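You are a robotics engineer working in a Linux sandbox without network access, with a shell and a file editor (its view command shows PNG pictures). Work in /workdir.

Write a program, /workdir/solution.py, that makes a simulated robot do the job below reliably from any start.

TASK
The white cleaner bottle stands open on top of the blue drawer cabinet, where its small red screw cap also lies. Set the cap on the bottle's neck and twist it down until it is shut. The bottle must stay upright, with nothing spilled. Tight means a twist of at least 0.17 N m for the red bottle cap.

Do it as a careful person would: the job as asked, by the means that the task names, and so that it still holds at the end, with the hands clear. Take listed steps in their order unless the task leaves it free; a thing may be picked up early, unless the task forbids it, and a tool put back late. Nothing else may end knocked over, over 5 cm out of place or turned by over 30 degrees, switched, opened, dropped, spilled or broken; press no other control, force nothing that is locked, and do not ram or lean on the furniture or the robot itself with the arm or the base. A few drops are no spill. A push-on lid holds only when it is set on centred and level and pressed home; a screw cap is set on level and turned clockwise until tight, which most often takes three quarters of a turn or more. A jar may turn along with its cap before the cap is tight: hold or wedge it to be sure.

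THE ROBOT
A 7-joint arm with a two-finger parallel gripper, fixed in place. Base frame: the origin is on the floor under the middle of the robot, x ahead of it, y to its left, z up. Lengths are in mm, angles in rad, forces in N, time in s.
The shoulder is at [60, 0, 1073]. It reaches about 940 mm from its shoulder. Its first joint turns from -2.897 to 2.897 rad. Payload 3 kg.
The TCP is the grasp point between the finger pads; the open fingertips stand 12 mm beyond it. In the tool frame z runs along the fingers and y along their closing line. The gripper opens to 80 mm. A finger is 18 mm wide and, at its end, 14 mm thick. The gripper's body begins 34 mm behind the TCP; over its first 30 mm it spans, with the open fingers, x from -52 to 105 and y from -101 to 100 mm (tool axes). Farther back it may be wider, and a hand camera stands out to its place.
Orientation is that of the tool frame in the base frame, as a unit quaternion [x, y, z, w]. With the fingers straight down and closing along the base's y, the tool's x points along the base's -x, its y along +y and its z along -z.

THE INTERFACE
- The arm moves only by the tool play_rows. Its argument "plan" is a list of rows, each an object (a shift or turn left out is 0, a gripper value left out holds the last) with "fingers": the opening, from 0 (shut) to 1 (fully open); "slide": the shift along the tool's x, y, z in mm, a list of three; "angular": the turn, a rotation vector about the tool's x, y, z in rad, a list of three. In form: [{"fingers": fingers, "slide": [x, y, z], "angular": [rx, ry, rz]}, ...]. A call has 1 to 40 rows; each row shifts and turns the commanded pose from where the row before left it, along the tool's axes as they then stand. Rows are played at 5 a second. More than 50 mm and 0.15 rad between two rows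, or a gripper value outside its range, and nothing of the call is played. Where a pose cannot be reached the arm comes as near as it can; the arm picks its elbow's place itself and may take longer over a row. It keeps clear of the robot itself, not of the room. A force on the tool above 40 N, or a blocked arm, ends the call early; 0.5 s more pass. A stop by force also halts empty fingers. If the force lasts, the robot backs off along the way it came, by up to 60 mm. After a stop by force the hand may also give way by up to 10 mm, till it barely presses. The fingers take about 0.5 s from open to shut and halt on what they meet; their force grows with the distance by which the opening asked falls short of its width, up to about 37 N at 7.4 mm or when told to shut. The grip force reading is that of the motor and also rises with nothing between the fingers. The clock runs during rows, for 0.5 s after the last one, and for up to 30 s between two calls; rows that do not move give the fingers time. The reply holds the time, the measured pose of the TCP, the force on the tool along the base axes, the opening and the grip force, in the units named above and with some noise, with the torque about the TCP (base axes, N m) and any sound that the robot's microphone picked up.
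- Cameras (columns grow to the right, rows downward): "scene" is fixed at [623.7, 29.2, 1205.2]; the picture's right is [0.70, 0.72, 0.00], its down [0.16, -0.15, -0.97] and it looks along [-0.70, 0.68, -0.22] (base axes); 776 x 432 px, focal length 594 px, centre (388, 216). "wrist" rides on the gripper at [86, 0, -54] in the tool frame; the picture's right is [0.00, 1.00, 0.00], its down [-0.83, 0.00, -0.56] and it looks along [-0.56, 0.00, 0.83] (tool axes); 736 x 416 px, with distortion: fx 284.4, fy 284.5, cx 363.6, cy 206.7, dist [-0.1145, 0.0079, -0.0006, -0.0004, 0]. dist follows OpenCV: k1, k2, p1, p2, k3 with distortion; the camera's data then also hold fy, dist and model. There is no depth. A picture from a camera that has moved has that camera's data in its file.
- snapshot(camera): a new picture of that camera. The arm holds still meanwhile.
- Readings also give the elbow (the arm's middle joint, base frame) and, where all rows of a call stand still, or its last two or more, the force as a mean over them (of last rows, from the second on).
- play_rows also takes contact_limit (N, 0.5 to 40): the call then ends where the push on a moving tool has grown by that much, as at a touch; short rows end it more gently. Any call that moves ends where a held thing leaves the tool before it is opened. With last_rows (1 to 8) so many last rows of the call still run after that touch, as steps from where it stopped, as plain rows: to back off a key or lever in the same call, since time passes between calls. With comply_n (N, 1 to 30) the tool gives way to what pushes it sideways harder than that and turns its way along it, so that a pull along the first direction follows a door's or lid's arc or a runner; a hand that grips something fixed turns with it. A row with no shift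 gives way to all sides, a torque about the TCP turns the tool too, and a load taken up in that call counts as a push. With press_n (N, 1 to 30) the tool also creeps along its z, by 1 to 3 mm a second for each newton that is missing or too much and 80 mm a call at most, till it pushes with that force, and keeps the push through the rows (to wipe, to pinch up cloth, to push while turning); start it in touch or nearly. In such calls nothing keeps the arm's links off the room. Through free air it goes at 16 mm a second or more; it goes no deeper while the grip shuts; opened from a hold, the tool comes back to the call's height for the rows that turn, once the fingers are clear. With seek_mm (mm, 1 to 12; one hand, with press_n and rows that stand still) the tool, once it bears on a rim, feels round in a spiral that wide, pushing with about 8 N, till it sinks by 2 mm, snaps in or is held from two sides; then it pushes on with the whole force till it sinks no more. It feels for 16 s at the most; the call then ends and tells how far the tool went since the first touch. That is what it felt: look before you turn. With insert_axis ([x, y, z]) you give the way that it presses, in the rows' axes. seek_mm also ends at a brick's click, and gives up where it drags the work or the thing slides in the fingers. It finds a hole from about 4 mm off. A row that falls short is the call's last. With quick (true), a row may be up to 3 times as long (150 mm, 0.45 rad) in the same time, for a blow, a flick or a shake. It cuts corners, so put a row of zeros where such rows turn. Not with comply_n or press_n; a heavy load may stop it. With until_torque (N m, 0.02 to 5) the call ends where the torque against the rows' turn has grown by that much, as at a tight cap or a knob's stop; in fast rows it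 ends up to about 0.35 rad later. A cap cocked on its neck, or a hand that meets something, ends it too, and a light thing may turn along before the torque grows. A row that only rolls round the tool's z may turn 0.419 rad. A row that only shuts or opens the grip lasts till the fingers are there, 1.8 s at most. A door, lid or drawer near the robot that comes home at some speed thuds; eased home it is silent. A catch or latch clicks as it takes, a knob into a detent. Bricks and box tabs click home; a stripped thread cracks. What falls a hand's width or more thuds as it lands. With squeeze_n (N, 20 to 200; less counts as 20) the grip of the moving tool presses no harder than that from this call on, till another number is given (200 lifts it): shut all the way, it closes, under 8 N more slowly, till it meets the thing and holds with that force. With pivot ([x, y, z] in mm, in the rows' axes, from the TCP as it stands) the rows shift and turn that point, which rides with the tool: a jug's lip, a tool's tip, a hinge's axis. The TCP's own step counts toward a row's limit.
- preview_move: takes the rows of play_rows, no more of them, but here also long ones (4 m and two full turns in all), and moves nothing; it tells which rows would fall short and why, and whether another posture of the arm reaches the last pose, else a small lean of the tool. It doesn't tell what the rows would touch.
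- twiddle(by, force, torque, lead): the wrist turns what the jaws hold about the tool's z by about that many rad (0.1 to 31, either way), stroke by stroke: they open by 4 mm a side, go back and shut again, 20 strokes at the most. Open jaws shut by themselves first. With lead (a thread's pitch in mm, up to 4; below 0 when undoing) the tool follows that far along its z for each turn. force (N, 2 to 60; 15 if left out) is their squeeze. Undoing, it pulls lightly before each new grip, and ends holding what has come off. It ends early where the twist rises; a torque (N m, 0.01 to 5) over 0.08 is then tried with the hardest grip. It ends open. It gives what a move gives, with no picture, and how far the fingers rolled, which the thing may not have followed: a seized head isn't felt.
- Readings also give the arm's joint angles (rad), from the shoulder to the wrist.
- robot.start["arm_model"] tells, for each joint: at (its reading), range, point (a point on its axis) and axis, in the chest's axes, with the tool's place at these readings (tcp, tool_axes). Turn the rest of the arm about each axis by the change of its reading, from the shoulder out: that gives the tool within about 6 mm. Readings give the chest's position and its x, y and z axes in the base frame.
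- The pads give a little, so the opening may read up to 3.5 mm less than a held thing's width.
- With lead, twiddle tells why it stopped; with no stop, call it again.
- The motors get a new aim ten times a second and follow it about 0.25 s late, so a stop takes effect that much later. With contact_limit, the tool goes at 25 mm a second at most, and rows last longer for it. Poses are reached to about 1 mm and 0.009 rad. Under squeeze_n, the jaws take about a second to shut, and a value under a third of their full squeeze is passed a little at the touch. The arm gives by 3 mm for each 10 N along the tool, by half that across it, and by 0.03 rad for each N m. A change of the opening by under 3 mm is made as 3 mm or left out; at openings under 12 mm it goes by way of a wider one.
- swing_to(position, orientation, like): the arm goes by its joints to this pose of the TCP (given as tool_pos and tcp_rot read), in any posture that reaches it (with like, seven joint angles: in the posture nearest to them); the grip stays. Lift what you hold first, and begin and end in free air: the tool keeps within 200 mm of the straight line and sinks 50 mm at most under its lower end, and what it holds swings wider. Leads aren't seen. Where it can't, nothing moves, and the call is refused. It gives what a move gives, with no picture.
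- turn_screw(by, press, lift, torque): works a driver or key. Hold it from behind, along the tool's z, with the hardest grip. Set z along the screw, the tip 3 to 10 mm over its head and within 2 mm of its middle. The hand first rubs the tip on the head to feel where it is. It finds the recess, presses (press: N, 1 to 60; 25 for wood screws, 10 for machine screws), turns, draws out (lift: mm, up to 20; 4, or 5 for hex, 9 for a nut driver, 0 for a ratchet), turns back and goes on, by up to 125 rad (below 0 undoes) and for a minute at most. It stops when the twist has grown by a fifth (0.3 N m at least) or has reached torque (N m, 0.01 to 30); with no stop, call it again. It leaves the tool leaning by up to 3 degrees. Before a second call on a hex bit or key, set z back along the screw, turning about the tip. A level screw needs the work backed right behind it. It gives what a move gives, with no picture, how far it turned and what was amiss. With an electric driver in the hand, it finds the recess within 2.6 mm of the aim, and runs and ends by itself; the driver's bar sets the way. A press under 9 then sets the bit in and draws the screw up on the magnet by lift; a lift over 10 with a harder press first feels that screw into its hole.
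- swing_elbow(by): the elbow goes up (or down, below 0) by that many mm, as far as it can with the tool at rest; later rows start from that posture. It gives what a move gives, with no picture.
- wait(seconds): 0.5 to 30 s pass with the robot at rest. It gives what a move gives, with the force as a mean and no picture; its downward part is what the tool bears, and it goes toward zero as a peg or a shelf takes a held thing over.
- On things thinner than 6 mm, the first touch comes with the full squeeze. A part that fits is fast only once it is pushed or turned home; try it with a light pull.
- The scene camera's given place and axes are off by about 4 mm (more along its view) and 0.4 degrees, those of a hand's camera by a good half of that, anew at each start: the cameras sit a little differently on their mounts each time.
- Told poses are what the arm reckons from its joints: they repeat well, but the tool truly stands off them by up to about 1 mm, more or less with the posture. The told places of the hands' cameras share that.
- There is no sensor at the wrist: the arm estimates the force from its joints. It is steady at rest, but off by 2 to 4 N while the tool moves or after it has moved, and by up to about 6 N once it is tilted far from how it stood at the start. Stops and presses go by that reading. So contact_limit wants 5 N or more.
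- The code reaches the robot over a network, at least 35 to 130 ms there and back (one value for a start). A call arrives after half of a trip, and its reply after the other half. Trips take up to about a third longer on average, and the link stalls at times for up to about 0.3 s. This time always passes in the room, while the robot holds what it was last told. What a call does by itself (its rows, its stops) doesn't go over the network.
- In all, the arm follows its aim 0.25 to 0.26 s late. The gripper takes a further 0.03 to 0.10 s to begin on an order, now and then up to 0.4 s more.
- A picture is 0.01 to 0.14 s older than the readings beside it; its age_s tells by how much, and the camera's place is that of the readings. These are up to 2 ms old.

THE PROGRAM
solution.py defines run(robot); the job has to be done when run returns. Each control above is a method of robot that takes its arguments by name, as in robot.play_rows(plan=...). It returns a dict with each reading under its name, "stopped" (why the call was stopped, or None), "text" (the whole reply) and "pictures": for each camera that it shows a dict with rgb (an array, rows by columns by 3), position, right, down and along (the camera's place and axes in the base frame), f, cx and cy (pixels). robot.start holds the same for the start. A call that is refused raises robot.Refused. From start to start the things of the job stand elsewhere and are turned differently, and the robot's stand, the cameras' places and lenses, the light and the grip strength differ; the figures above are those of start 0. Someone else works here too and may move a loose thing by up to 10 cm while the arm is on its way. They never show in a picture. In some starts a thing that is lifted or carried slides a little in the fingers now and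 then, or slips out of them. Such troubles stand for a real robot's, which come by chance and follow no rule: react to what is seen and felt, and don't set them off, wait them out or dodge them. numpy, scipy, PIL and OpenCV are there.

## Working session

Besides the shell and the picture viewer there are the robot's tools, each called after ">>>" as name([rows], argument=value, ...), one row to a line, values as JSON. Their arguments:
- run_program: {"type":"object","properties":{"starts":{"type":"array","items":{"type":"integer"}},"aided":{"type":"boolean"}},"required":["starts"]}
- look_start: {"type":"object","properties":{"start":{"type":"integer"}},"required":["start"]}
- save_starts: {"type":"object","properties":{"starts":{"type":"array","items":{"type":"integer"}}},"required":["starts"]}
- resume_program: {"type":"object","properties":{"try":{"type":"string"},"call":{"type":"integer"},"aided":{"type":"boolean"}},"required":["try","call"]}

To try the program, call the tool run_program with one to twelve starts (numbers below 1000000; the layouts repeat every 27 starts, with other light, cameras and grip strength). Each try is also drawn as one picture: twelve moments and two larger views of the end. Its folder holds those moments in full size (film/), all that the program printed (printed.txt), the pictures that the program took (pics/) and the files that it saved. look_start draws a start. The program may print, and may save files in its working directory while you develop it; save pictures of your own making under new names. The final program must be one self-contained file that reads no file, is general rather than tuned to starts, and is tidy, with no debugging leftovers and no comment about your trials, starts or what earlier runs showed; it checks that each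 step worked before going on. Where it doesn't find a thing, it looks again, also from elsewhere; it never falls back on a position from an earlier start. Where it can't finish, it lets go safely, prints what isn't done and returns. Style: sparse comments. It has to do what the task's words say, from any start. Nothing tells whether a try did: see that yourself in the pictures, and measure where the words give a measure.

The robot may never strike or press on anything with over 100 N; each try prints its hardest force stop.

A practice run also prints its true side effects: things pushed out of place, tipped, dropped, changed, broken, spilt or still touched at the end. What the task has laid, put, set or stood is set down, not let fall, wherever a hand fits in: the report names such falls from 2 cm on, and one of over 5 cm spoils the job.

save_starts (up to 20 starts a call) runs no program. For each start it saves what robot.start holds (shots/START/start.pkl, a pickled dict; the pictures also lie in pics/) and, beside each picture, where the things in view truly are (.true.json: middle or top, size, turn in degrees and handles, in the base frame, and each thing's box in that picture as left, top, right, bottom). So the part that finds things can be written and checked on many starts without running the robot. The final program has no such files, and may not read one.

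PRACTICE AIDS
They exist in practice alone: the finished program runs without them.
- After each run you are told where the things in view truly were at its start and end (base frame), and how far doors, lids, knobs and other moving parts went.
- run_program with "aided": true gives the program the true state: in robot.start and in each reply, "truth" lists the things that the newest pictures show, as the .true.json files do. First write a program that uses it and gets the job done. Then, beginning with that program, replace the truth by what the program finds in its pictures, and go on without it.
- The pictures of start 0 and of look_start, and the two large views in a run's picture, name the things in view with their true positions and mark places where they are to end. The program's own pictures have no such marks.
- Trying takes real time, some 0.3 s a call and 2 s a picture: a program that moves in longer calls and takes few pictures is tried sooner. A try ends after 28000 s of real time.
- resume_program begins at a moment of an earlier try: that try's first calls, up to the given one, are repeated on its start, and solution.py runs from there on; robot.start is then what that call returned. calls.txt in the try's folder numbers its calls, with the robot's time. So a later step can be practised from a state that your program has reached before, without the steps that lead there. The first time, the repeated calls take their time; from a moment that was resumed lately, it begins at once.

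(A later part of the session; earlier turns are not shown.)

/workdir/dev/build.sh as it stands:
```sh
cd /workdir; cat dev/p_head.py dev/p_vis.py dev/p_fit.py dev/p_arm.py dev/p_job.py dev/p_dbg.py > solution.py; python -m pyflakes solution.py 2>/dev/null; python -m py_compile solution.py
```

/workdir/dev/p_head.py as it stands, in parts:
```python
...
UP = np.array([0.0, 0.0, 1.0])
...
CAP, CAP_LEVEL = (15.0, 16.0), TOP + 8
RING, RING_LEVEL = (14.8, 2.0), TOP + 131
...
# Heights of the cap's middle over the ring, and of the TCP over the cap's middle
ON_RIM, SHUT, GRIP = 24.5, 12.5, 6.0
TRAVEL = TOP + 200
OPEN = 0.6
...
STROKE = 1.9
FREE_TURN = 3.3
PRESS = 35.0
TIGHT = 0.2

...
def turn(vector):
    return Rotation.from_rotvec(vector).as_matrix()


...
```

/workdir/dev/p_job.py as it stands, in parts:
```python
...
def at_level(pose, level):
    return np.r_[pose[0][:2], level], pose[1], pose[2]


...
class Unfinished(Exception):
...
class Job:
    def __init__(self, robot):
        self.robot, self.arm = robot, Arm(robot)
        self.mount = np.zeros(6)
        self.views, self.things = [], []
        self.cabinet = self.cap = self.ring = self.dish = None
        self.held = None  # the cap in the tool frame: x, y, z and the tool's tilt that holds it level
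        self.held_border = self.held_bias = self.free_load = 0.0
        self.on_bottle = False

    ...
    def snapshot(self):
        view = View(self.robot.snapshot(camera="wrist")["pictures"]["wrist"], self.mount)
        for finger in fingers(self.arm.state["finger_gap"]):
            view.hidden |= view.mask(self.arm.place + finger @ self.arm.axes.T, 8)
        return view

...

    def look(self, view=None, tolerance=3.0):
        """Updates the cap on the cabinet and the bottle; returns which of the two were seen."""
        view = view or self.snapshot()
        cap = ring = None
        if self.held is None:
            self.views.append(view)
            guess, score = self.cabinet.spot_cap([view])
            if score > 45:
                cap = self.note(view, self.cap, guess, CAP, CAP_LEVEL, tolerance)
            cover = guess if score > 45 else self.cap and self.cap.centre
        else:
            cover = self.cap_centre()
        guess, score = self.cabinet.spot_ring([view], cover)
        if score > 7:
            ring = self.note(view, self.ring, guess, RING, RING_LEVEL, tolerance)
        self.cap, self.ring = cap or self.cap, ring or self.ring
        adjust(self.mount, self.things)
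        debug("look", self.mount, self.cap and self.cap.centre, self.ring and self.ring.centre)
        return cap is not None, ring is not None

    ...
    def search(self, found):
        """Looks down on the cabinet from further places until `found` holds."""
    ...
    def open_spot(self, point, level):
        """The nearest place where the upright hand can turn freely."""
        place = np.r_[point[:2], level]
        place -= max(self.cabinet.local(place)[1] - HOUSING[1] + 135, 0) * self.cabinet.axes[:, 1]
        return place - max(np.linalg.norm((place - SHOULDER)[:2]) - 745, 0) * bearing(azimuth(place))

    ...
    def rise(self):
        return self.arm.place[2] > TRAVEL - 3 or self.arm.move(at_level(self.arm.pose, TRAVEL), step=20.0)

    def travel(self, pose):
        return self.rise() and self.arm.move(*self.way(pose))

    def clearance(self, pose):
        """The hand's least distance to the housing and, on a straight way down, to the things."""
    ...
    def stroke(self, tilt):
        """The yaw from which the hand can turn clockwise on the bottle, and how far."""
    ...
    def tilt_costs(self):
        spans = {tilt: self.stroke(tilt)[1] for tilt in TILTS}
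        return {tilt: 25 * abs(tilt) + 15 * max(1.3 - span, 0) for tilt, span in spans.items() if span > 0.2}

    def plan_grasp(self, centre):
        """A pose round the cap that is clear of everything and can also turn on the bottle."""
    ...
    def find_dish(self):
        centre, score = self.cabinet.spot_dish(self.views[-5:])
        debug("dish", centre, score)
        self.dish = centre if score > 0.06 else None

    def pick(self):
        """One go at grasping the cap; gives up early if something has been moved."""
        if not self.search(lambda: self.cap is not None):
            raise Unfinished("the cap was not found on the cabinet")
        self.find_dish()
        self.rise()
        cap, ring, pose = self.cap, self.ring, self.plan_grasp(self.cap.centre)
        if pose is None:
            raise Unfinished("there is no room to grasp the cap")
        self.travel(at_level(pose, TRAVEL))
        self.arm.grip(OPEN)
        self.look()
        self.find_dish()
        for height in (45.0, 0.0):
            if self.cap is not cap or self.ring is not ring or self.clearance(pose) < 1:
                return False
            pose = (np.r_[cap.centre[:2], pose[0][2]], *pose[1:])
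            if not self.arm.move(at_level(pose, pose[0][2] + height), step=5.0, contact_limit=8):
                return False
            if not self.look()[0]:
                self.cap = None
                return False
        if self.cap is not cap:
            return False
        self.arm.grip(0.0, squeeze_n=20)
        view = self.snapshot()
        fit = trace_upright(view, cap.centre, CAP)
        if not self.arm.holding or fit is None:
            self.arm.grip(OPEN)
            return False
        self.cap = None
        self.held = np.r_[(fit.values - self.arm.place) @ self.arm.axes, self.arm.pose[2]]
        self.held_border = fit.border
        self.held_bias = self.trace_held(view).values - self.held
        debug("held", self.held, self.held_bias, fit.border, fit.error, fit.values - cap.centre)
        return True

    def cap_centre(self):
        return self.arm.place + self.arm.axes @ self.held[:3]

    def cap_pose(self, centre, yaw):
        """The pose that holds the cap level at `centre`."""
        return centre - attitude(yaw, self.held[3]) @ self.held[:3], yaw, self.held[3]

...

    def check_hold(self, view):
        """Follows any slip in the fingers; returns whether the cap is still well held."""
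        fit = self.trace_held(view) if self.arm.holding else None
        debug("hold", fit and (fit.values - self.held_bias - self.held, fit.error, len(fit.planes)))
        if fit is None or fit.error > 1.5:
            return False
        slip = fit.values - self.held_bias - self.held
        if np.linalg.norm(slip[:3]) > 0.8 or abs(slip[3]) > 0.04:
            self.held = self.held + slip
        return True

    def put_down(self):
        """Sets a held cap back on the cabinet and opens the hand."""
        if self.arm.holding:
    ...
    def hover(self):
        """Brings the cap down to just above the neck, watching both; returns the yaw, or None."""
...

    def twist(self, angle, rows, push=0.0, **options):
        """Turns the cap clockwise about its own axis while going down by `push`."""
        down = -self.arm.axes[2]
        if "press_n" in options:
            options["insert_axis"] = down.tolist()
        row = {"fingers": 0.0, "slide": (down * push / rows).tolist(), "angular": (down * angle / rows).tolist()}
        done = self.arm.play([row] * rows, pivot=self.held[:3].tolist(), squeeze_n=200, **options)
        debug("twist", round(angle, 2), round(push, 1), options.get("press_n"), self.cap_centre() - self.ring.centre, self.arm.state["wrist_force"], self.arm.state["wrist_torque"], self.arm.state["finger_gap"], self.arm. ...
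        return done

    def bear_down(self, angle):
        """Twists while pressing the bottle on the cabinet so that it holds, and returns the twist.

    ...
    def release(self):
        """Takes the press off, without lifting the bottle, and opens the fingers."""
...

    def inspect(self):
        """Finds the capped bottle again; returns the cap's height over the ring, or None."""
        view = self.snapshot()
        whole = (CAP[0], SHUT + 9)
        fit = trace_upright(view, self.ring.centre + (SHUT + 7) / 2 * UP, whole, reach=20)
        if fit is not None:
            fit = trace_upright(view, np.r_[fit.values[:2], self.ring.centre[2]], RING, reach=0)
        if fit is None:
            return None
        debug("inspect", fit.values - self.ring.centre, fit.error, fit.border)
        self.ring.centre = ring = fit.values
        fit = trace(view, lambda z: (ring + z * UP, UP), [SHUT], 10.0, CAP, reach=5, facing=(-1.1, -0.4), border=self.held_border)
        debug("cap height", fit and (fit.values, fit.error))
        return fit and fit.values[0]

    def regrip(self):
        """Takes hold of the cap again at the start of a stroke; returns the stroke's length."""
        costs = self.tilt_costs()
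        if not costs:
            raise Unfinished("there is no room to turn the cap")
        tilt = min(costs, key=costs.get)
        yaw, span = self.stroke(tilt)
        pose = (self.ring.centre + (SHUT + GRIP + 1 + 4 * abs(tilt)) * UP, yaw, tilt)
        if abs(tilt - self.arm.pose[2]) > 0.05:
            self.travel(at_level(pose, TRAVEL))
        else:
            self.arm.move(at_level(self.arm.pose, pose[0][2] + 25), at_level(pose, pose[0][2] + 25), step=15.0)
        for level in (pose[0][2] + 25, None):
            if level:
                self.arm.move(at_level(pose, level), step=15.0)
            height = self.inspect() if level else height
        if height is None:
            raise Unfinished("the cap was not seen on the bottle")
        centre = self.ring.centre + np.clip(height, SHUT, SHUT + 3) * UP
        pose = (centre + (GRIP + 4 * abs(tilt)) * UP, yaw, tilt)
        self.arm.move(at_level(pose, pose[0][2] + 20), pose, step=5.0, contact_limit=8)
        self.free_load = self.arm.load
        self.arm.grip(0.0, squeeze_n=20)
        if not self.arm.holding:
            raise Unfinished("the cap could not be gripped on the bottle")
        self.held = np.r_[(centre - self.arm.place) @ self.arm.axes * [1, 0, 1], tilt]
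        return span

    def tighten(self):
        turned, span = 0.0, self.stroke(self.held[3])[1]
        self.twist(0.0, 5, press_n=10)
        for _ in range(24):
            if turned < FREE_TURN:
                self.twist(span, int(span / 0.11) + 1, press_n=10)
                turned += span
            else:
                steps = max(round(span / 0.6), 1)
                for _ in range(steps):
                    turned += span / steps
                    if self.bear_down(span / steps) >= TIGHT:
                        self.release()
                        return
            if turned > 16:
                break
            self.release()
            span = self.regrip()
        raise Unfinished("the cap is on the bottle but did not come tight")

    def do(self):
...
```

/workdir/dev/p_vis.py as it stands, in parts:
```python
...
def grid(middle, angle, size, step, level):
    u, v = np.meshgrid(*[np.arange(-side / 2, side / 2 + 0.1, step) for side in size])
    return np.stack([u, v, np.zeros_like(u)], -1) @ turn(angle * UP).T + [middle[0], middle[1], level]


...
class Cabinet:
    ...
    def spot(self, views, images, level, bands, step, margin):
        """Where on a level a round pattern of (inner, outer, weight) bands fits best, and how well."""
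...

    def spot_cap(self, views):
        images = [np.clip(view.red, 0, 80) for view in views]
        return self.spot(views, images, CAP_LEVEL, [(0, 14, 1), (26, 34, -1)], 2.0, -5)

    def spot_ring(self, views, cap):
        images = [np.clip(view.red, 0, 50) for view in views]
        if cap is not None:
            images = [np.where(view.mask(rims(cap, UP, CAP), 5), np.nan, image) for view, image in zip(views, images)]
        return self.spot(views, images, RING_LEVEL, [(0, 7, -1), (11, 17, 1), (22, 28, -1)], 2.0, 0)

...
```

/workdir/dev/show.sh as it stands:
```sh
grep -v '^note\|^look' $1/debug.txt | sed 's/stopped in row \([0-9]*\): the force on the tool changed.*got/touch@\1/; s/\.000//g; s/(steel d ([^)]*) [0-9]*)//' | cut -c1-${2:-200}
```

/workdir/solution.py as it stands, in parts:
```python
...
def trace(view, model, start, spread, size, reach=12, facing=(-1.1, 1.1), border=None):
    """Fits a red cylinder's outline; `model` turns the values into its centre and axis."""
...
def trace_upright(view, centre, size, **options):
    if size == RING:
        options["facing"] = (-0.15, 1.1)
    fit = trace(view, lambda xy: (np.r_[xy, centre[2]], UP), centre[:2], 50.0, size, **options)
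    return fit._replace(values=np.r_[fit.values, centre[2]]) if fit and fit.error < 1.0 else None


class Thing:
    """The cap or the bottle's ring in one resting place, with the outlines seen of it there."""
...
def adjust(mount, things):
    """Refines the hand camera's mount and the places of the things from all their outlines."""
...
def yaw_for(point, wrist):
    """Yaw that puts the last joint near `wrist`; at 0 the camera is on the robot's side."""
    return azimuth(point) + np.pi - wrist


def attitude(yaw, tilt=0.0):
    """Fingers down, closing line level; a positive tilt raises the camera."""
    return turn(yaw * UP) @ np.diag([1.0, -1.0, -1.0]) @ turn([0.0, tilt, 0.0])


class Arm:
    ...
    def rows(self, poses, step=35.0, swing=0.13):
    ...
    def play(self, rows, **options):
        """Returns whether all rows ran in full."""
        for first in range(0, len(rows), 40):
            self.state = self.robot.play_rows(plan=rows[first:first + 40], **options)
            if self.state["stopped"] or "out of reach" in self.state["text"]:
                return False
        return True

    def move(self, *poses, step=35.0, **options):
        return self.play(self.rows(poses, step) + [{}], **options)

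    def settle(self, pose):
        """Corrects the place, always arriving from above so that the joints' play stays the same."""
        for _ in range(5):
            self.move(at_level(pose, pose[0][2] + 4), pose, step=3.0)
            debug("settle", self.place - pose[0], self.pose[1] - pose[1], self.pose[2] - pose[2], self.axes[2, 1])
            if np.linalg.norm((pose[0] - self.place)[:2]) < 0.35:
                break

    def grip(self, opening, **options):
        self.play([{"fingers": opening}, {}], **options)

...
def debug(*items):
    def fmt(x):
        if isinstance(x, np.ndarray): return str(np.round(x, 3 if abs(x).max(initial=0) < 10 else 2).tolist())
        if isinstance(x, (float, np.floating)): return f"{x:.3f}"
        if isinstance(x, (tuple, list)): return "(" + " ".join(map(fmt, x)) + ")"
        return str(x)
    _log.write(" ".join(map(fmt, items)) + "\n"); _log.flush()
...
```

```bash
cd /workdir && cp dev/p_job.py dev/p_job_v1.py && python - <<'EOF'
import re
s=open('dev/p_job.py').read()

def swap(name, new):
    global s
    m=re.search(r'^    def '+name+r'\(.*?(?=^    def |^    # |^\n\ndef )', s, re.S|re.M)
    assert m, name
    s=s[:m.start()]+(new.strip('\n')+'\n\n' if new else '')+s[m.end():]

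swap('note','''
    def note(self, view, thing, guesses, size, level, tolerance):
        """Adds a sighting to `thing`, or starts a new one if it stands elsewhere now."""
        if thing is not None:
            guesses, level = [thing.centre] + guesses, thing.centre[2]
        fit = next(filter(None, (trace_upright(view, np.r_[guess[:2], level], size) for guess in guesses)), None)
        debug("note", size, fit and (fit.values, len(fit.planes), fit.border, fit.error), thing and thing.centre)
        if fit is None:
            return None
        distance = np.linalg.norm(fit.values - view.told_place)
        if thing is None or np.linalg.norm(fit.values - thing.centre) > tolerance + distance / 100:
            debug("NEW THING", size, fit.values, thing and thing.centre)
            thing = Thing(size, level, fit.values)
            self.things.append(thing)
        thing.sightings.append((view, fit.planes))
        return thing
''')
swap('look','''
    def look(self, view=None, tolerance=3.0):
        """Updates the cap on the cabinet and the bottle; returns which of the two were seen."""
        view = view or self.snapshot()
        cap = None
        if self.held is None:
            self.views.append(view)
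            guess, score = self.cabinet.spot_cap([view])
            cap = self.note(view, self.cap, [guess] if score > 45 else [], CAP, CAP_LEVEL, tolerance)
            cover = cap.centre if cap else guess if score > 45 else None
        else:
            cover = self.cap_centre()
        guess, score = self.cabinet.spot_ring([view], cover)
        ring = self.note(view, self.ring, [guess], RING, RING_LEVEL, tolerance) if score > 7 else None
        self.cap, self.ring = cap or self.cap, ring or self.ring
        adjust(self.mount, self.things)
        debug("look", self.mount, self.cap and self.cap.centre, self.ring and self.ring.centre)
        return cap is not None, ring is not None
''')
swap('pick','''
    def pick(self):
        """One go at grasping the cap; gives up early if something has been moved."""
        if not self.search(lambda: self.cap is not None):
            raise Unfinished("the cap was not found on the cabinet")
        self.find_dish()
        self.rise()
        cap, ring, pose = self.cap, self.ring, self.plan_grasp(self.cap.centre)
        if pose is None:
            raise Unfinished("there is no room to grasp the cap")
        self.travel(at_level(pose, TRAVEL))
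        self.arm.grip(OPEN)
        self.look()
        self.find_dish()
        for height in (45.0, 0.0):
            if self.cap is not cap or self.ring is not ring or self.clearance(pose) < 1:
                return False
            pose = (np.r_[cap.centre[:2], pose[0][2]], *pose[1:])
            if not self.arm.move(at_level(pose, pose[0][2] + height), step=5.0, contact_limit=8):
                return False
            if not self.look()[0]:
                self.cap = None
                return False
        return self.cap is cap and self.close_on_cap()

    def close_on_cap(self):
        """Shuts the fingers; the pictures before and after tell how the cap shifted as they did."""
        before, place, axes = self.views[-1], self.arm.place, self.arm.axes
        self.held = np.r_[(self.cap.centre - place) @ axes, self.arm.pose[2]]
        self.arm.grip(0.0, squeeze_n=20)
        after = self.snapshot()
        before.hidden |= after.hidden
        still = trace(before, lambda z: (self.cap.centre + z * UP, UP), [0.0], 1.0, CAP, reach=0)
        self.cap = None
        if still and self.arm.holding:
            self.border = still.border
            fit = self.trace_held(after, 0.02)
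            debug("held", self.held, still.values, still.border, fit and (fit.values - self.held, fit.error), self.arm.state["finger_gap"])
            if fit:
                self.held = fit.values
                return True
        self.held = None
        self.arm.grip(OPEN)
        return False
''')
swap('trace_held','''
    def trace_held(self, view, swing):
        place, axes = self.arm.place, self.arm.axes
        fit = trace(view, lambda v: (place + axes @ v[:3], axes @ attitude(0.0, v[3])[2]), self.held,
                    np.array([2.0, 0.5, 2.0, swing]), CAP, reach=24, border=self.border)
        return fit if fit and fit.error < 1.5 else None
''')
swap('check_hold','''
    def check_hold(self, view):
        """Follows any slip in the fingers; returns whether the cap is still well held."""
        fit = self.trace_held(view, 0.1) if self.arm.holding else None
        debug("hold", fit and (fit.values - self.held, fit.error, len(fit.planes)), self.arm.state["finger_gap"])
        if fit is None:
            return False
        slip = fit.values - self.held
        if np.linalg.norm(slip[:3]) > 1.5 or abs(slip[3]) > 0.05:
            debug("SLIP", slip)
            self.held = fit.values
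        return True
''')
swap('seat','''
    def touch_down(self, target, yaw):
        """Lowers the cap till it bears; returns its height over the ring."""
        self.arm.settle(self.cap_pose(target + (ON_RIM + 4) * UP, yaw))
        self.free_load = self.arm.load
        for _ in range(3):
            self.arm.move(self.cap_pose(target + (SHUT - 3) * UP, yaw), step=2.0, contact_limit=6)
            height = self.cap_centre()[2] - target[2]
            debug("touch", target - self.ring.centre, self.cap_centre() - self.ring.centre, self.arm.state["wrist_force"], self.arm.state["stopped"])
            if height < ON_RIM + 1:
                break
        return height

    def seat(self):
        """Lowers the cap on the neck; where it lands on the rim, it is lifted and tried close by."""
        yaw = self.hover()
        if yaw is None:
            return False
        ring = self.ring
        offsets = grid((0, 0), yaw, (10, 5), 0.25, 0).reshape(-1, 3)
        odds = np.exp(-np.linalg.norm(offsets @ turn(yaw * UP) / [1.0, 0.5, 1.0], axis=1))
        for _ in range(16):
            height = self.touch_down(ring.centre + offsets[odds.argmax()], yaw)
            if self.arm.holding and height < SHUT + 6:
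                return True
            view = self.snapshot()
            if not (self.check_hold(view) and self.look(view)[1] and self.ring is ring):
                return False
            # On the rim the cap's level is known, so the picture gives its place exactly.
            fit = trace_upright(view, np.r_[self.cap_centre()[:2], ring.centre[2] + ON_RIM], CAP)
            debug("on rim", fit and (fit.values - self.cap_centre(), fit.values - ring.centre, fit.error, fit.border))
            if fit:
                self.held[:3] = (fit.values - self.arm.place) @ self.arm.axes
            missed = np.linalg.norm((self.cap_centre() - ring.centre - offsets)[:, :2], axis=1)
            odds *= 1 - 0.9 * np.exp(-(missed / 0.9) ** 4)
            self.arm.move(at_level(self.arm.pose, self.arm.place[2] + 5), step=3.0)
        return False
''')
swap('twist','''
    def twist(self, angle, rows, push=0.0, **options):
        """Turns the cap clockwise while going down by `push`, keeping it on the bottle's axis."""
        start, yaw = self.cap_centre(), self.arm.pose[1]
        shift = np.r_[(self.ring.centre - start)[:2] * 0.7, -push]
        poses = [self.cap_pose(start + part * shift, yaw - part * angle) for part in np.arange(1, rows + 1) / rows]
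        if "press_n" in options:
            options["insert_axis"] = (-self.arm.axes[2]).tolist()
        done = self.arm.play([dict(row, fingers=0.0) for row in self.arm.rows(poses)], squeeze_n=200, **options)
        debug("twist", round(angle, 2), round(push, 1), options.get("press_n"), self.cap_centre() - self.ring.centre, (self.arm.axes @ attitude(0.0, self.held[3])[2])[:2], self.arm.state["wrist_force"], self.arm.state["wrist_torque"], self.arm.state["finger_gap"], self.arm.state["finger_force"], self.arm.state["stopped"])
        return done
''')
swap('inspect','''
    def inspect(self):
        """Finds the capped bottle again; returns the cap's height over the ring, or None."""
        view = self.snapshot()
        middle = self.ring.centre + (SHUT + 7) / 2 * UP
        for guess in (middle, self.cabinet.spot_cap([view], middle[2])[0]):
            both = trace_upright(view, guess, (CAP[0], SHUT + 9), reach=20)
            ring = both and trace_upright(view, np.r_[both.values[:2], self.ring.centre[2]], RING, reach=0)
            cap = ring and trace(view, lambda z: (ring.values + z * UP, UP), [SHUT], 10.0, CAP,
                                 reach=5, facing=(-1.1, -0.4), border=self.border)
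            debug("inspect", both and both.error, ring and (ring.values - self.ring.centre, ring.error), cap and (cap.values, cap.error))
            if cap:
                self.ring.centre = ring.values
                return cap.values[0]
        return None

    def find_capped(self):
        height = self.inspect()
        for wrist in (0.0, -1.0, 1.0):
            if height is None:
                place = self.open_spot(self.ring.centre, 1040)
                self.travel((place, yaw_for(place, wrist), 0.0))
                height = self.inspect()
        if height is None:
            raise Unfinished("the cap was not seen on the bottle")
        return height
''')
swap('regrip','''
    def over_cap(self):
        """Brings the open hand to the start of a stroke, above the cap; returns the stroke's length."""
        costs = self.tilt_costs()
        if not costs:
            raise Unfinished("there is no room to turn the cap")
        tilt = min(costs, key=costs.get)
        yaw, span = self.stroke(tilt)
        pose = (self.ring.centre + (SHUT + GRIP + 27) * UP, yaw, tilt)
        if abs(tilt - self.arm.pose[2]) > 0.05 or np.linalg.norm((pose[0] - self.arm.place)[:2]) > 15:
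            self.travel(at_level(pose, TRAVEL))
        self.arm.move(at_level(self.arm.pose, pose[0][2]), pose, step=15.0)
        return span

    def regrip(self):
        """Takes hold of the cap again at the start of a stroke; returns the stroke's length."""
        for _ in range(4):
            span = self.over_cap()
            height = self.find_capped()
            if np.linalg.norm((self.ring.centre - self.arm.place)[:2]) < 10:
                break
        else:
            raise Unfinished("the bottle does not stay in place")
        _, yaw, tilt = self.arm.pose
        centre = self.ring.centre + np.clip(height, SHUT, SHUT + 3) * UP
        pose = (centre + (GRIP + 4 * abs(tilt)) * UP, yaw, tilt)
        if self.arm.move(at_level(pose, pose[0][2] + 20), pose, step=5.0, contact_limit=8):
            self.arm.settle(pose)
            self.free_load = self.arm.load
            self.arm.grip(0.0, squeeze_n=20)
        if not self.arm.holding:
            raise Unfinished("the cap could not be gripped on the bottle")
        self.held = np.r_[(centre - self.arm.place) @ self.arm.axes * [1, 0, 1], tilt]
        return span
''')
swap('tighten','''
    def tighten(self):
        turned, tight, span = 0.0, 0, self.stroke(self.held[3])[1]
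        self.twist(0.0, 5, press_n=10)
        while turned < 18:
            steps = max(round(span / 0.6), 1)
            for _ in range(steps):
                turned += span / steps
                if turned < FREE_TURN:
                    self.twist(span / steps, 8, press_n=18)
                else:
                    tight += self.bear_down(span / steps) >= TIGHT
                if tight == 2 or self.cap_centre()[2] < self.ring.centre[2] + SHUT - 4:
                    break
            self.release()
            if tight == 2:
                return
            span = self.regrip()
        raise Unfinished("the cap is on the bottle but did not come tight")
''')
s=s.replace('''        height = self.inspect()
        if height is None or height > SHUT + 2:
''','''        if self.find_capped() > SHUT + 2:
''')
s=s.replace("self.held_border = self.held_bias = self.free_load = 0.0","self.border = self.free_load = 0.0")
open('dev/p_job.py','w').write(s)

h=open('dev/p_head.py').read()
h=re.sub(r'PECKS = .*\n','',h).replace('FREE_TURN = 3.3','FREE_TURN = 3.9').replace('TIGHT = 0.2','TIGHT = 0.19').replace('ON_RIM, SHUT, GRIP = 24.5','ON_RIM, SHUT, GRIP = 24.7')
open('dev/p_head.py','w').write(h)
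v=open('dev/p_vis.py').read()
v=v.replace('def spot_cap(self, views):','def spot_cap(self, views, level=CAP_LEVEL):').replace('self.spot(views, images, CAP_LEVEL,','self.spot(views, images, level,')
open('dev/p_vis.py','w').write(v)
EOF
sh dev/build.sh; grep -n "held_b" solution.py
```

```text
(no output)
```

>>> run_program(starts=[12,26,17,24], aided=true)

```text
start 12: the program ran to its end; ended at 202 s after 115 calls; force stops 0; side effects: none; picture: runs/021_start12/film.png
truly, at the start (base frame, mm): cleaner bottle middle [425.0, 402.0, 874.0], turned -147.0 degrees; steel dish middle [396.0, 509.0, 825.0], turned -135.0 degrees
truly, at the end (base frame, mm): cleaner bottle middle [423.0, 401.0, 874.0], turned 162.0 degrees; red bottle cap middle [423.0, 401.0, 944.0], turned -172.0 degrees; steel dish middle [396.0, 509.0, 825.0], turned -135.0 degrees
The cap is on the bottle and tight.

start 26: the program ran to its end; ended at 191 s after 102 calls; force stops 0; side effects: none; picture: runs/021_start26/film.png
truly, at the start (base frame, mm): cleaner bottle middle [216.0, 797.0, 874.0], turned 1.0 degrees
truly, at the end (base frame, mm): cleaner bottle middle [212.0, 793.0, 874.0], turned -77.0 degrees; red bottle cap middle [212.0, 793.0, 944.0], turned 75.0 degrees; steel dish middle [319.0, 820.0, 825.0], turned 0.0 degrees; blue wiping cloth middle [242.0, 532.0, 801.0], its own corners [[116.0, 410.0, 801.0], [355.0, 405.0, 802.0], [362.0, 647.0, 801.0], [123.0, 651.0, 801.0]], 100% lying open
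truly, parts that move: top cabinet drawer slides from 0 (shut) to 420 (open) mm: 0 at the start, 0 to 0 on the way, 0 at the end
The cap is on the bottle and tight.

start 17: the program ran to its end; ended at 169 s after 93 calls; force stops 0; side effects: none; picture: runs/021_start17/film.png
truly, at the start (base frame, mm): cleaner bottle middle [144.0, 703.0, 874.0], turned 95.0 degrees; sponge middle [-90.0, 580.0, 736.0]
truly, at the end (base frame, mm): cleaner bottle middle [150.0, 701.0, 874.0], turned 33.0 degrees; red bottle cap middle [150.0, 701.0, 944.0], turned 15.0 degrees; steel dish middle [323.0, 770.0, 825.0], turned 0.0 degrees; blue wiping cloth middle [292.0, 482.0, 801.0], its own corners [[166.0, 360.0, 801.0], [405.0, 355.0, 802.0], [412.0, 597.0, 801.0], [173.0, 601.0, 801.0]], 100% lying open; tub lid middle [-90.0, 750.0, 776.0], turned 0.0 degrees
truly, parts that move: top cabinet drawer slides from 0 (shut) to 420 (open) mm: 0 at the start, 0 to 0 on the way, 0 at the end
The cap is on the bottle and tight.

start 24: the program ran to its end; ended at 1490 s after 952 calls; force stops 0; side effects: none; picture: runs/021_start24/film.png
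truly, at the start (base frame, mm): cleaner bottle middle [337.0, 383.0, 874.0], turned -168.0 degrees
truly, at the end (base frame, mm): cleaner bottle middle [329.0, 380.0, 874.0], turned 138.0 degrees; red bottle cap middle [329.0, 380.0, 944.0], turned -109.0 degrees; steel dish middle [293.0, 477.0, 825.0], turned -135.0 degrees
The cap is on the bottle and tight.
```

```bash
cd /workdir && sh dev/show.sh runs/021_start12 190 | grep -v '^dish' | sed -n 7,90p
```

```text
PIC 14.700 ([390.3, 437.7, 1025.2] 4.069 -0.006) 0 ((cleaner (425 402 874) 0)  (red bot (410 665 808) 0))
PIC 17.800 ([391.4, 437.6, 1025.6] 3.066 0.006) 0.991 ((cleaner (425 402 874) 0)  (red bot (410 665 808) 0))
grasp option 17.809 ([409.79, 666.11, 815.76] 5.329 -0.244) 29.390 (3.876 1.400)
PIC 24.500 ([410.7, 666.0, 1000.6] 5.321 -0.242) -1.157 ((cleaner (425 402 874) 0) (red bot (410 665 808) 0) )
PIC 31.200 ([410.4, 666.0, 861.2] 5.331 -0.247) -1.215 ((cleaner (425 402 874) 0) (red bot (410 665 808) 0) )
PIC 34.300 ([409.7, 666.1, 816.3] 5.330 -0.244) -1.218 ((cleaner (425 402 874) 0) (red bot (410 665 808) 0) )
PIC 36.200 ([409.8, 665.7, 816.0] 5.331 -0.237) -1.213 ((cleaner (425 402 874) 0) (red bot (411 665 808) 0) )
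held [2.509, 0.023, 8.39, -0.244] [0.134] 0.259 ([0.27, -0.273, -1.02, 0.008] 0.487) 28.900
PIC 43.100 ([426.1, 404.3, 998.9] 3.882 -0.234) 0.129 ((cleaner (425 402 874) 0) (red bot (426 404 991) 0) )
hold ([-0.917, 0.024, 0.521, -0.017] 0.209 34) 28.900
PIC 44.600 ([425.5, 404.2, 982.1] 3.873 -0.241) 0.152 ((cleaner (425 402 874) 0) (red bot (426 403 974) 0) )
hold ([-0.922, -0.091, 0.727, -0.017] 0.293 34) 28.900
PIC 46.100 ([425.8, 404.3, 968.9] 3.871 -0.233) 0.140 ((cleaner (425 402 874) 0) (red bot (426 404 961) 0) )
hold ([-1.984, -0.016, 1.277, 0.01] 0.201 34) 28.900
SLIP [-1.984, -0.016, 1.277, 0.01]
settle [0.516, 0.446, 0.317] 0.006 -0.004 -0.003
settle [-0.184, -0.254, -0.183] -0.004 0.002 0.005
STOP 51.200 [424.7, 402.8, 963.7] touch@5 () (0.899 0.054 -0.063 2.379 -0.037 0.489 0.136)
touch [0.0, 0.0, 0.0] [0.38, 0.04, 23.71] (0.500 -1 0.400) touch@5
PIC 51.200 ([424.7, 402.8, 963.7] 3.873 -0.222) 0.136 ((cleaner (425 402 874) 0) (red bot (425 402 956) 1) )
hold ([-0.148, 0.355, 0.106, -0.003] 0.183 34) 28.900
on rim ([-1.851, -1.242, 1.032] [-1.45, -1.22, 24.7] 0.112 0.554)
settle [-0.416, -0.221, 0.496] 0.005 0.001 -0.010
settle [0.584, -0.321, 0.596] -0.002 -0 0.001
settle [-0.616, 0.079, -0.604] -0.002 -0 0.001
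settle [0.384, 0.179, 0.196] -0.002 -0 0.001
settle [0.384, 0.179, 0.596] 0.007 0.001 0.003
STOP 62.400 [426.3, 404.2, 963.9] touch@5 () (0.892 0.059 -0.054 2.374 -0.045 0.485 0.134)
touch [0.0, 0.0, 0.0] [0.21, 0.17, 24.89] (0 -1.900 1.300) touch@5
PIC 62.400 ([426.3, 404.2, 963.9] 3.883 -0.227) 0.134 ((cleaner (425 402 874) 0) (red bot (426 403 956) 1) )
hold ([-1.217, -0.202, 0.836, -0.019] 0.202 34) 28.900
on rim ([0.547, 0.16, -0.193] [0.76, 0.32, 24.7] 0.112 0.487)
settle [-0.277, -0.402, 0.1] -0.003 -0.001 -0.003
settle [0.023, 0.498, -0.1] -0.002 0.005 0.003
settle [-0.177, 0.498, -0.5] -0.003 -0.001 -0.003
settle [0.623, -0.502, 0.6] 0.006 -0.001 -0.004
settle [-0.277, 0.698, -0.3] -0.001 -0.001 0.009
STOP 74.600 [425.8, 403.2, 954.6] touch@10 () (0.883 0.075 -0.047 2.382 -0.051 0.459 0.145)
touch [-0.185, -0.168, 0.0] [0.25, -0.67, 15.4] (1 -1 0.300) touch@10
twist 0 0 10 [0.08, -0.26, 15.4] [-0.006, -0.002] (0.200 -2.600 9.200) (0.090 0.070 0.010) 28.700 32.500 None
twist 0.700 0 18 [0.96, 0.49, 15.0] [0.001, 0.004] (-0.500 -4.100 16) (0.010 0.040 0.050) 28.700 32.300 None
twist 0.700 0 18 [-0.36, -0.05, 14.4] [0.002, -0.004] (-0.600 -4.300 19.200) (0.060 -0.020 0.030) 28.700 32 None
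twist 0 -6.400 None [-0.74, 0.02, 14.4] [-0.002, -0.001] (0.100 -0.600 6.100) (0.230 -0.120 0.100) 28.700 32.500 None
PIC 87.100 ([424.5, 403.1, 974.0] 3.875 -0.240) 0.150 ((cleaner (425 402 874) 0) (red bot (425 402 946) 0) )
inspect 0.612 ([0.597, -0.541, 0.0] 0.102) ([13.45] 0.331)
settle [-0.156, 0.463, -0.028] -0.002 -0 -0.002
settle [-0.256, -0.637, 0.072] -0.002 -0 -0.002
settle [0.644, 0.563, 0.472] 0.005 0.003 0.001
settle [-0.456, 0.063, -0.528] 0.005 0.005 0.002
settle [0.044, -0.737, 0.972] -0.005 -0.008 0.002
twist 0.700 0 18 [1.08, 1.0, 12.84] [-0.007, -0.002] (0.400 -4.600 15.400) (0.110 -0.030 -0.010) 28.700 32.400 None
twist 0.700 0 18 [0.8, 0.95, 12.34] [0.003, 0.002] (-0.400 -2.300 18.400) (0.070 -0.140 0.050) 28.700 32.100 None
twist 0 -6.200 None [-0.17, 0.1, 12.24] [-0.002, -0.005] (1.500 1.200 6.500) (0.170 -0.150 -0.010) 28.700 31.800 None
twist 0 -1.400 None [-0.48, -0.73, 12.24] [-0.001, -0.001] (0.900 1.100 3.500) (0.170 -0.190 0.120) 28.700 31.800 None
PIC 111.300 ([424.2, 401.9, 975.7] 3.877 -0.233) 0.141 ((cleaner (424 402 874) 0) (red bot (424 402 945) 0) )
inspect 0.333 ([0.055, 0.891, 0.0] 0.107) ([12.53] 0.266)
settle [-0.432, -0.699, 0.011] 0 0 -0.002
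settle [-0.132, 0.701, -0.089] -0 0 -0.002
settle [0.368, -0.499, 0.311] -0.001 -0 0.005
settle [0.368, -0.599, 0.011] -0.001 -0 0.005
settle [-0.932, 0.601, 0.411] -0.002 -0.001 -0.006
twist 0.700 0 18 [0.76, 0.15, 11.83] [-0.001, -0.006] (-1.500 -2.400 18.700) (-0.310 -0.130 -0.130) 28.800 32.400 None
twist 0 0 28 [0.39, 1.21, 11.93] [-0.005, -0.0] (-0.800 -4.500 27.300) (-0.130 -0.240 0.070) 28.800 32.100 None
twist 0.230 2 None [0.55, 0.67, 11.73] [-0.001, -0.003] (-1.500 -4.300 31.300) (-0.210 -0.120 -0.040) 28.800 32.300 None
twist 0.230 1.300 None [-0.13, 0.41, 11.33] [-0.005, -0.004] (2.400 -5 31.500) (-0.060 -0.210 0.100) 28.800 32.400 None
twist 0.230 1.200 None [-0.04, 0.73, 11.12] [0.004, -0.001] (0 -5 34.700) (0.270 0.090 0) 28.800 33.100 None
gauge 0.020 (0 -4.700 34.400)
twist 0 -12.300 None [-0.13, 0.15, 11.22] [0.003, -0.003] (2.300 2.100 9) (0.550 -0.240 0.020) 28.900 32.600 None
twist 0 -2.200 None [-0.83, -0.65, 11.32] [0.003, -0.003] (1.400 1.800 5.600) (0.560 -0.290 0.120) 28.900 32.200 None
PIC 149.900 ([424.0, 401.7, 972.7] 3.877 -0.226) 0.159 ((cleaner (423 402 874) 0) (red bot (423 402 944) 0) )
inspect 0.440 ([0.107, 0.62, 0.0] 0.126) ([11.8] 0.252)
settle [-0.408, -0.067, -0.429] -0.003 -0.001 -0.001
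settle [0.392, -0.267, 0.071] 0.007 -0.005 0.004
settle [0.292, -0.367, -0.429] -0 0.002 0.002
settle [0.492, 0.033, 0.271] -0 0.002 0.002
settle [-0.908, 0.333, 0.471] -0.001 -0.004 -0.003
twist 0 0 28 [1.04, 1.78, 12.2] [-0.006, -0.01] (-1.900 -3.500 26.100) (-0.020 -0.170 -0.080) 28.900 32.500 None
twist 0.230 2 None [0.59, 1.02, 11.4] [-0.006, 0.001] (-2.200 -4.400 29) (0.010 -0.110 -0.050) 28.900 32.200 None
twist 0.230 2 None [0.38, 1.2, 10.8] [0.001, -0.007] (-2.100 -1.800 33.100) (0.230 -0.060 0.240) 28.900 32.800 None
twist 0.230 0.700 None [-0.61, 1.57, 10.6] [0.002, -0.003] (0.500 0.900 30.200) (0.260 0.030 0.290) 28.900 32.500 None
gauge 0.250 (0.100 0.500 30.300)
twist 0.230 1.900 None [0.001, 1.337, 8.697] [-0.001, 0.002] (-0.500 0.700 32.200) (0.420 -0.100 0.160) 28.800 32.200 None
twist 0.230 1.100 None [0.161, 0.276, 8.296] [0.001, -0.001] (0.700 0.200 34.400) (0.160 0.080 0.290) 28.800 31.500 None
twist 0.230 0.200 None [0.111, 0.461, 8.297] [0.001, 0.003] (-1.500 -0.600 35.100) (0.420 0.090 0.380) 28.800 32.500 None
```

```bash
cd /workdir && sh dev/show.sh runs/021_start24 190 | grep -v '^dish\|^settle\|^STOP' | sed -n 7,70p
```

```text
PIC 15.300 ([304.5, 416.0, 1024.8] 4.182 -0.003) -0.023 ((cleaner (337 383 874) 0)  (red bot (308 633 808) 0))
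PIC 18.300 ([305.3, 415.4, 1025.3] 3.186 -0) 0.951 ((cleaner (337 383 874) 0)  (red bot (308 633 808) 0))
grasp option 10.100 ([308.3, 633.23, 814.0] 6.839 0) 25.919 (3.987 1.400)
PIC 27.100 ([308.8, 633.9, 998.1] 6.838 -0.002) -2.332 ((cleaner (337 383 874) 0) (red bot (308 633 808) 0) )
PIC 33.800 ([307.8, 633.8, 857.9] 6.838 -0.002) -2.279 ((cleaner (337 383 874) 0) (red bot (308 633 808) 0) )
PIC 36.600 ([309.0, 633.0, 814.0] 6.838 -0.002) -2.262 ((cleaner (337 383 874) 0) (red bot (308 633 808) 0) )
PIC 38.800 ([309.1, 632.9, 814.1] 6.838 -0.002) -2.262 ((cleaner (337 383 874) 0) (red bot (308 632 809) 0) )
held [0.233, -0.595, 6.469, -0.002] [-0.006] 0.554 ([-0.091, 0.465, -0.367, 0.0] 0.076) 29
PIC 43.800 ([308.3, 568.5, 1001.0] 5.980 0) -1.576 ((cleaner (337 383 874) 0) (red bot (238 554 812) 172) )
hold None 7.500
PIC 50.300 ([352.5, 644.6, 1090.8] 3.386 -0.002) 0.930 ((cleaner (337 383 874) 0) (red bot (236 554 808) 180) )
PIC 54.500 ([352.2, 644.9, 1089.7] 5.189 0.003) -0.798 ((cleaner (337 383 874) 0) (red bot (236 554 808) 180) )
NEW THING (15 16) [236.54, 554.25, 808.0] None
grasp option 20.666 ([236.51, 554.25, 816.4] 5.504 0.349) 24.275 (6.686 1.900)
PIC 58.600 ([236.4, 553.7, 999.8] 5.505 0.344) -0.791 ((cleaner (337 383 874) 0) (red bot (236 554 808) 180) )
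PIC 65.300 ([235.6, 553.7, 862.3] 5.505 0.350) -0.649 ((cleaner (337 383 874) 0) (red bot (236 554 808) 180) )
PIC 68.400 ([237.5, 554.4, 816.9] 5.506 0.355) -0.597 ((cleaner (337 383 874) 0) (red bot (236 554 808) 180) )
PIC 70.300 ([237.5, 554.4, 817.0] 5.506 0.355) -0.597 ((cleaner (337 383 874) 0) (red bot (237 555 809) 179) )
held [-3.652, 0.219, 8.588, 0.355] [0.004] 0.412 ([0.113, -1.167, -0.371, -0.0] 0.142) 28.600
PIC 77.200 ([338.6, 382.5, 998.8] 6.680 0.349) -2.396 ((cleaner (337 383 874) 0) (red bot (339 383 986) 176) )
hold None 28.600
PIC 100.900 ([352.1, 644.2, 1091.0] 3.392 -0.004) 0.878 ()
NEW THING (15 16) [411.69, 731.2, 808.0] None
grasp option 17.109 ([411.69, 731.18, 815.76] 4.664 -0.244) 34.269 (4.085 1.500)
PIC 105.800 ([412.1, 731.4, 1000.4] 4.660 -0.245) -0.419 ()
PIC 112.500 ([411.9, 731.1, 861.4] 4.668 -0.244) -0.440 ()
PIC 115.600 ([411.3, 731.8, 816.7] 4.660 -0.245) -0.433 ()
PIC 117.500 ([411.4, 731.8, 816.7] 4.660 -0.245) -0.433 ((cleaner (337 383 874) 0) (red bot (411 730 808) 180) )
held [2.92, -0.659, 8.204, -0.245] [0.071] 0.301 ([-0.125, -0.33, 0.132, 0.002] 0.148) 29
PIC 123.600 ([338.0, 384.3, 999.9] 4.085 -0.242) 0.002 ((cleaner (337 383 874) 0) (red bot (338 384 987) 180) )
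hold ([-1.333, 0.172, 4.706, 0.018] 0.281 38) 28.600
SLIP [-1.333, 0.172, 4.706, 0.018]
PIC 125.100 ([336.6, 382.8, 987.1] 4.091 -0.224) -0.007 ((cleaner (337 383 874) 0) (red bot (336 383 974) 179) )
hold ([-0.163, -0.232, 0.367, 0.007] 0.220 39) 28.600
PIC 126.600 ([336.7, 383.0, 973.7] 4.084 -0.228) 0.010 ((cleaner (337 383 874) 0) (red bot (336 383 961) 180) )
hold ([-0.71, 0.109, 0.884, 0.041] 0.239 38) 28.600
touch [0.0, 0.0, 0.0] [0.52, 0.6, 24.42] (0.500 0.900 0.400) touch@6
PIC 131.700 ([336.9, 383.3, 968.9] 4.085 -0.227) 0 ((cleaner (337 383 874) 0) (red bot (336 383 956) 179) )
hold ([-0.305, 0.128, 0.046, 0.015] 0.279 38) 28.600
on rim ([-0.199, -0.06, 0.326] [0.33, 0.53, 24.7] 0.356 0.251)
touch [-0.293, -0.405, 0.0] [-0.22, 0.06, 24.81] (0.200 -0.200 -0.200) touch@5
PIC 136.200 ([336.3, 382.8, 969.0] 4.093 -0.230) -0.012 ((cleaner (337 383 874) 0) (red bot (336 382 956) 180) )
hold ([-0.036, -0.129, 0.435, 0.016] 0.287 39) 28.600
on rim ([-0.096, -0.379, -0.102] [-0.31, -0.33, 24.7] 0.410 0.244)
touch [-0.88, -1.215, 0.0] [-0.49, -1.17, 24.79] (1.900 1.500 -0.900) touch@5
PIC 142.400 ([336.2, 382.0, 969.1] 4.084 -0.225) -0.007 ((cleaner (337 383 874) 0) (red bot (336 382 956) 179) )
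hold ([-0.642, 0.13, 0.64, 0.013] 0.262 39) 28.600
on rim ([-0.053, 0.165, -0.09] [-0.53, -1.01, 24.7] 0.295 0.306)
touch [1.027, 1.417, 0.0] [1.49, 1.89, 24.61] (1 0.100 1.300) touch@5
PIC 147.200 ([338.1, 384.9, 969.0] 4.084 -0.230) 0.005 ((cleaner (337 383 874) 0) (red bot (338 385 956) 180) )
hold ([-0.728, 0.035, 0.606, 0.016] 0.266 38) 28.600
on rim ([-0.053, -0.038, 0.089] [1.44, 1.85, 24.7] 0.377 0.303)
touch [0.607, -0.44, 0.0] [0.95, -0.23, 28.7] (1 1.300 0.400) touch@3
touch [0.607, -0.44, 0.0] [1.46, -0.02, 28.49] (0.200 -1.200 1.900) touch@3
touch [0.607, -0.44, 0.0] [1.37, 0.08, 28.39] (1 1.400 -1) touch@4
PIC 160.300 ([338.1, 383.1, 972.7] 4.085 -0.229) -0.005 ((cleaner (337 383 874) 0) (red bot (338 383 956) 180) )
hold ([0.786, -0.028, 3.776, -0.013] 0.248 43) 28.400
SLIP [0.786, -0.028, 3.776, -0.013]
on rim ([-0.211, -0.299, 0.163] [1.23, -0.16, 24.7] 0.201 0.395)
touch [0.475, 1.508, 0.0] [0.67, 1.71, 25.01] (0.100 -0.200 -0.300) touch@5
PIC 164.900 ([337.4, 384.9, 973.0] 4.084 -0.237) 0.002 ((cleaner (337 383 874) 0) (red bot (337 385 956) 180) )
hold ([-0.184, -0.104, 0.444, -0.006] 0.242 43) 28.400
on rim ([0.132, -0.02, -0.29] [0.8, 1.69, 24.7] 0.189 0.364)
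touch [-0.81, 0.587, 0.0] [-0.5, 0.29, 24.7] (0.700 0.700 -0.100) touch@6
```

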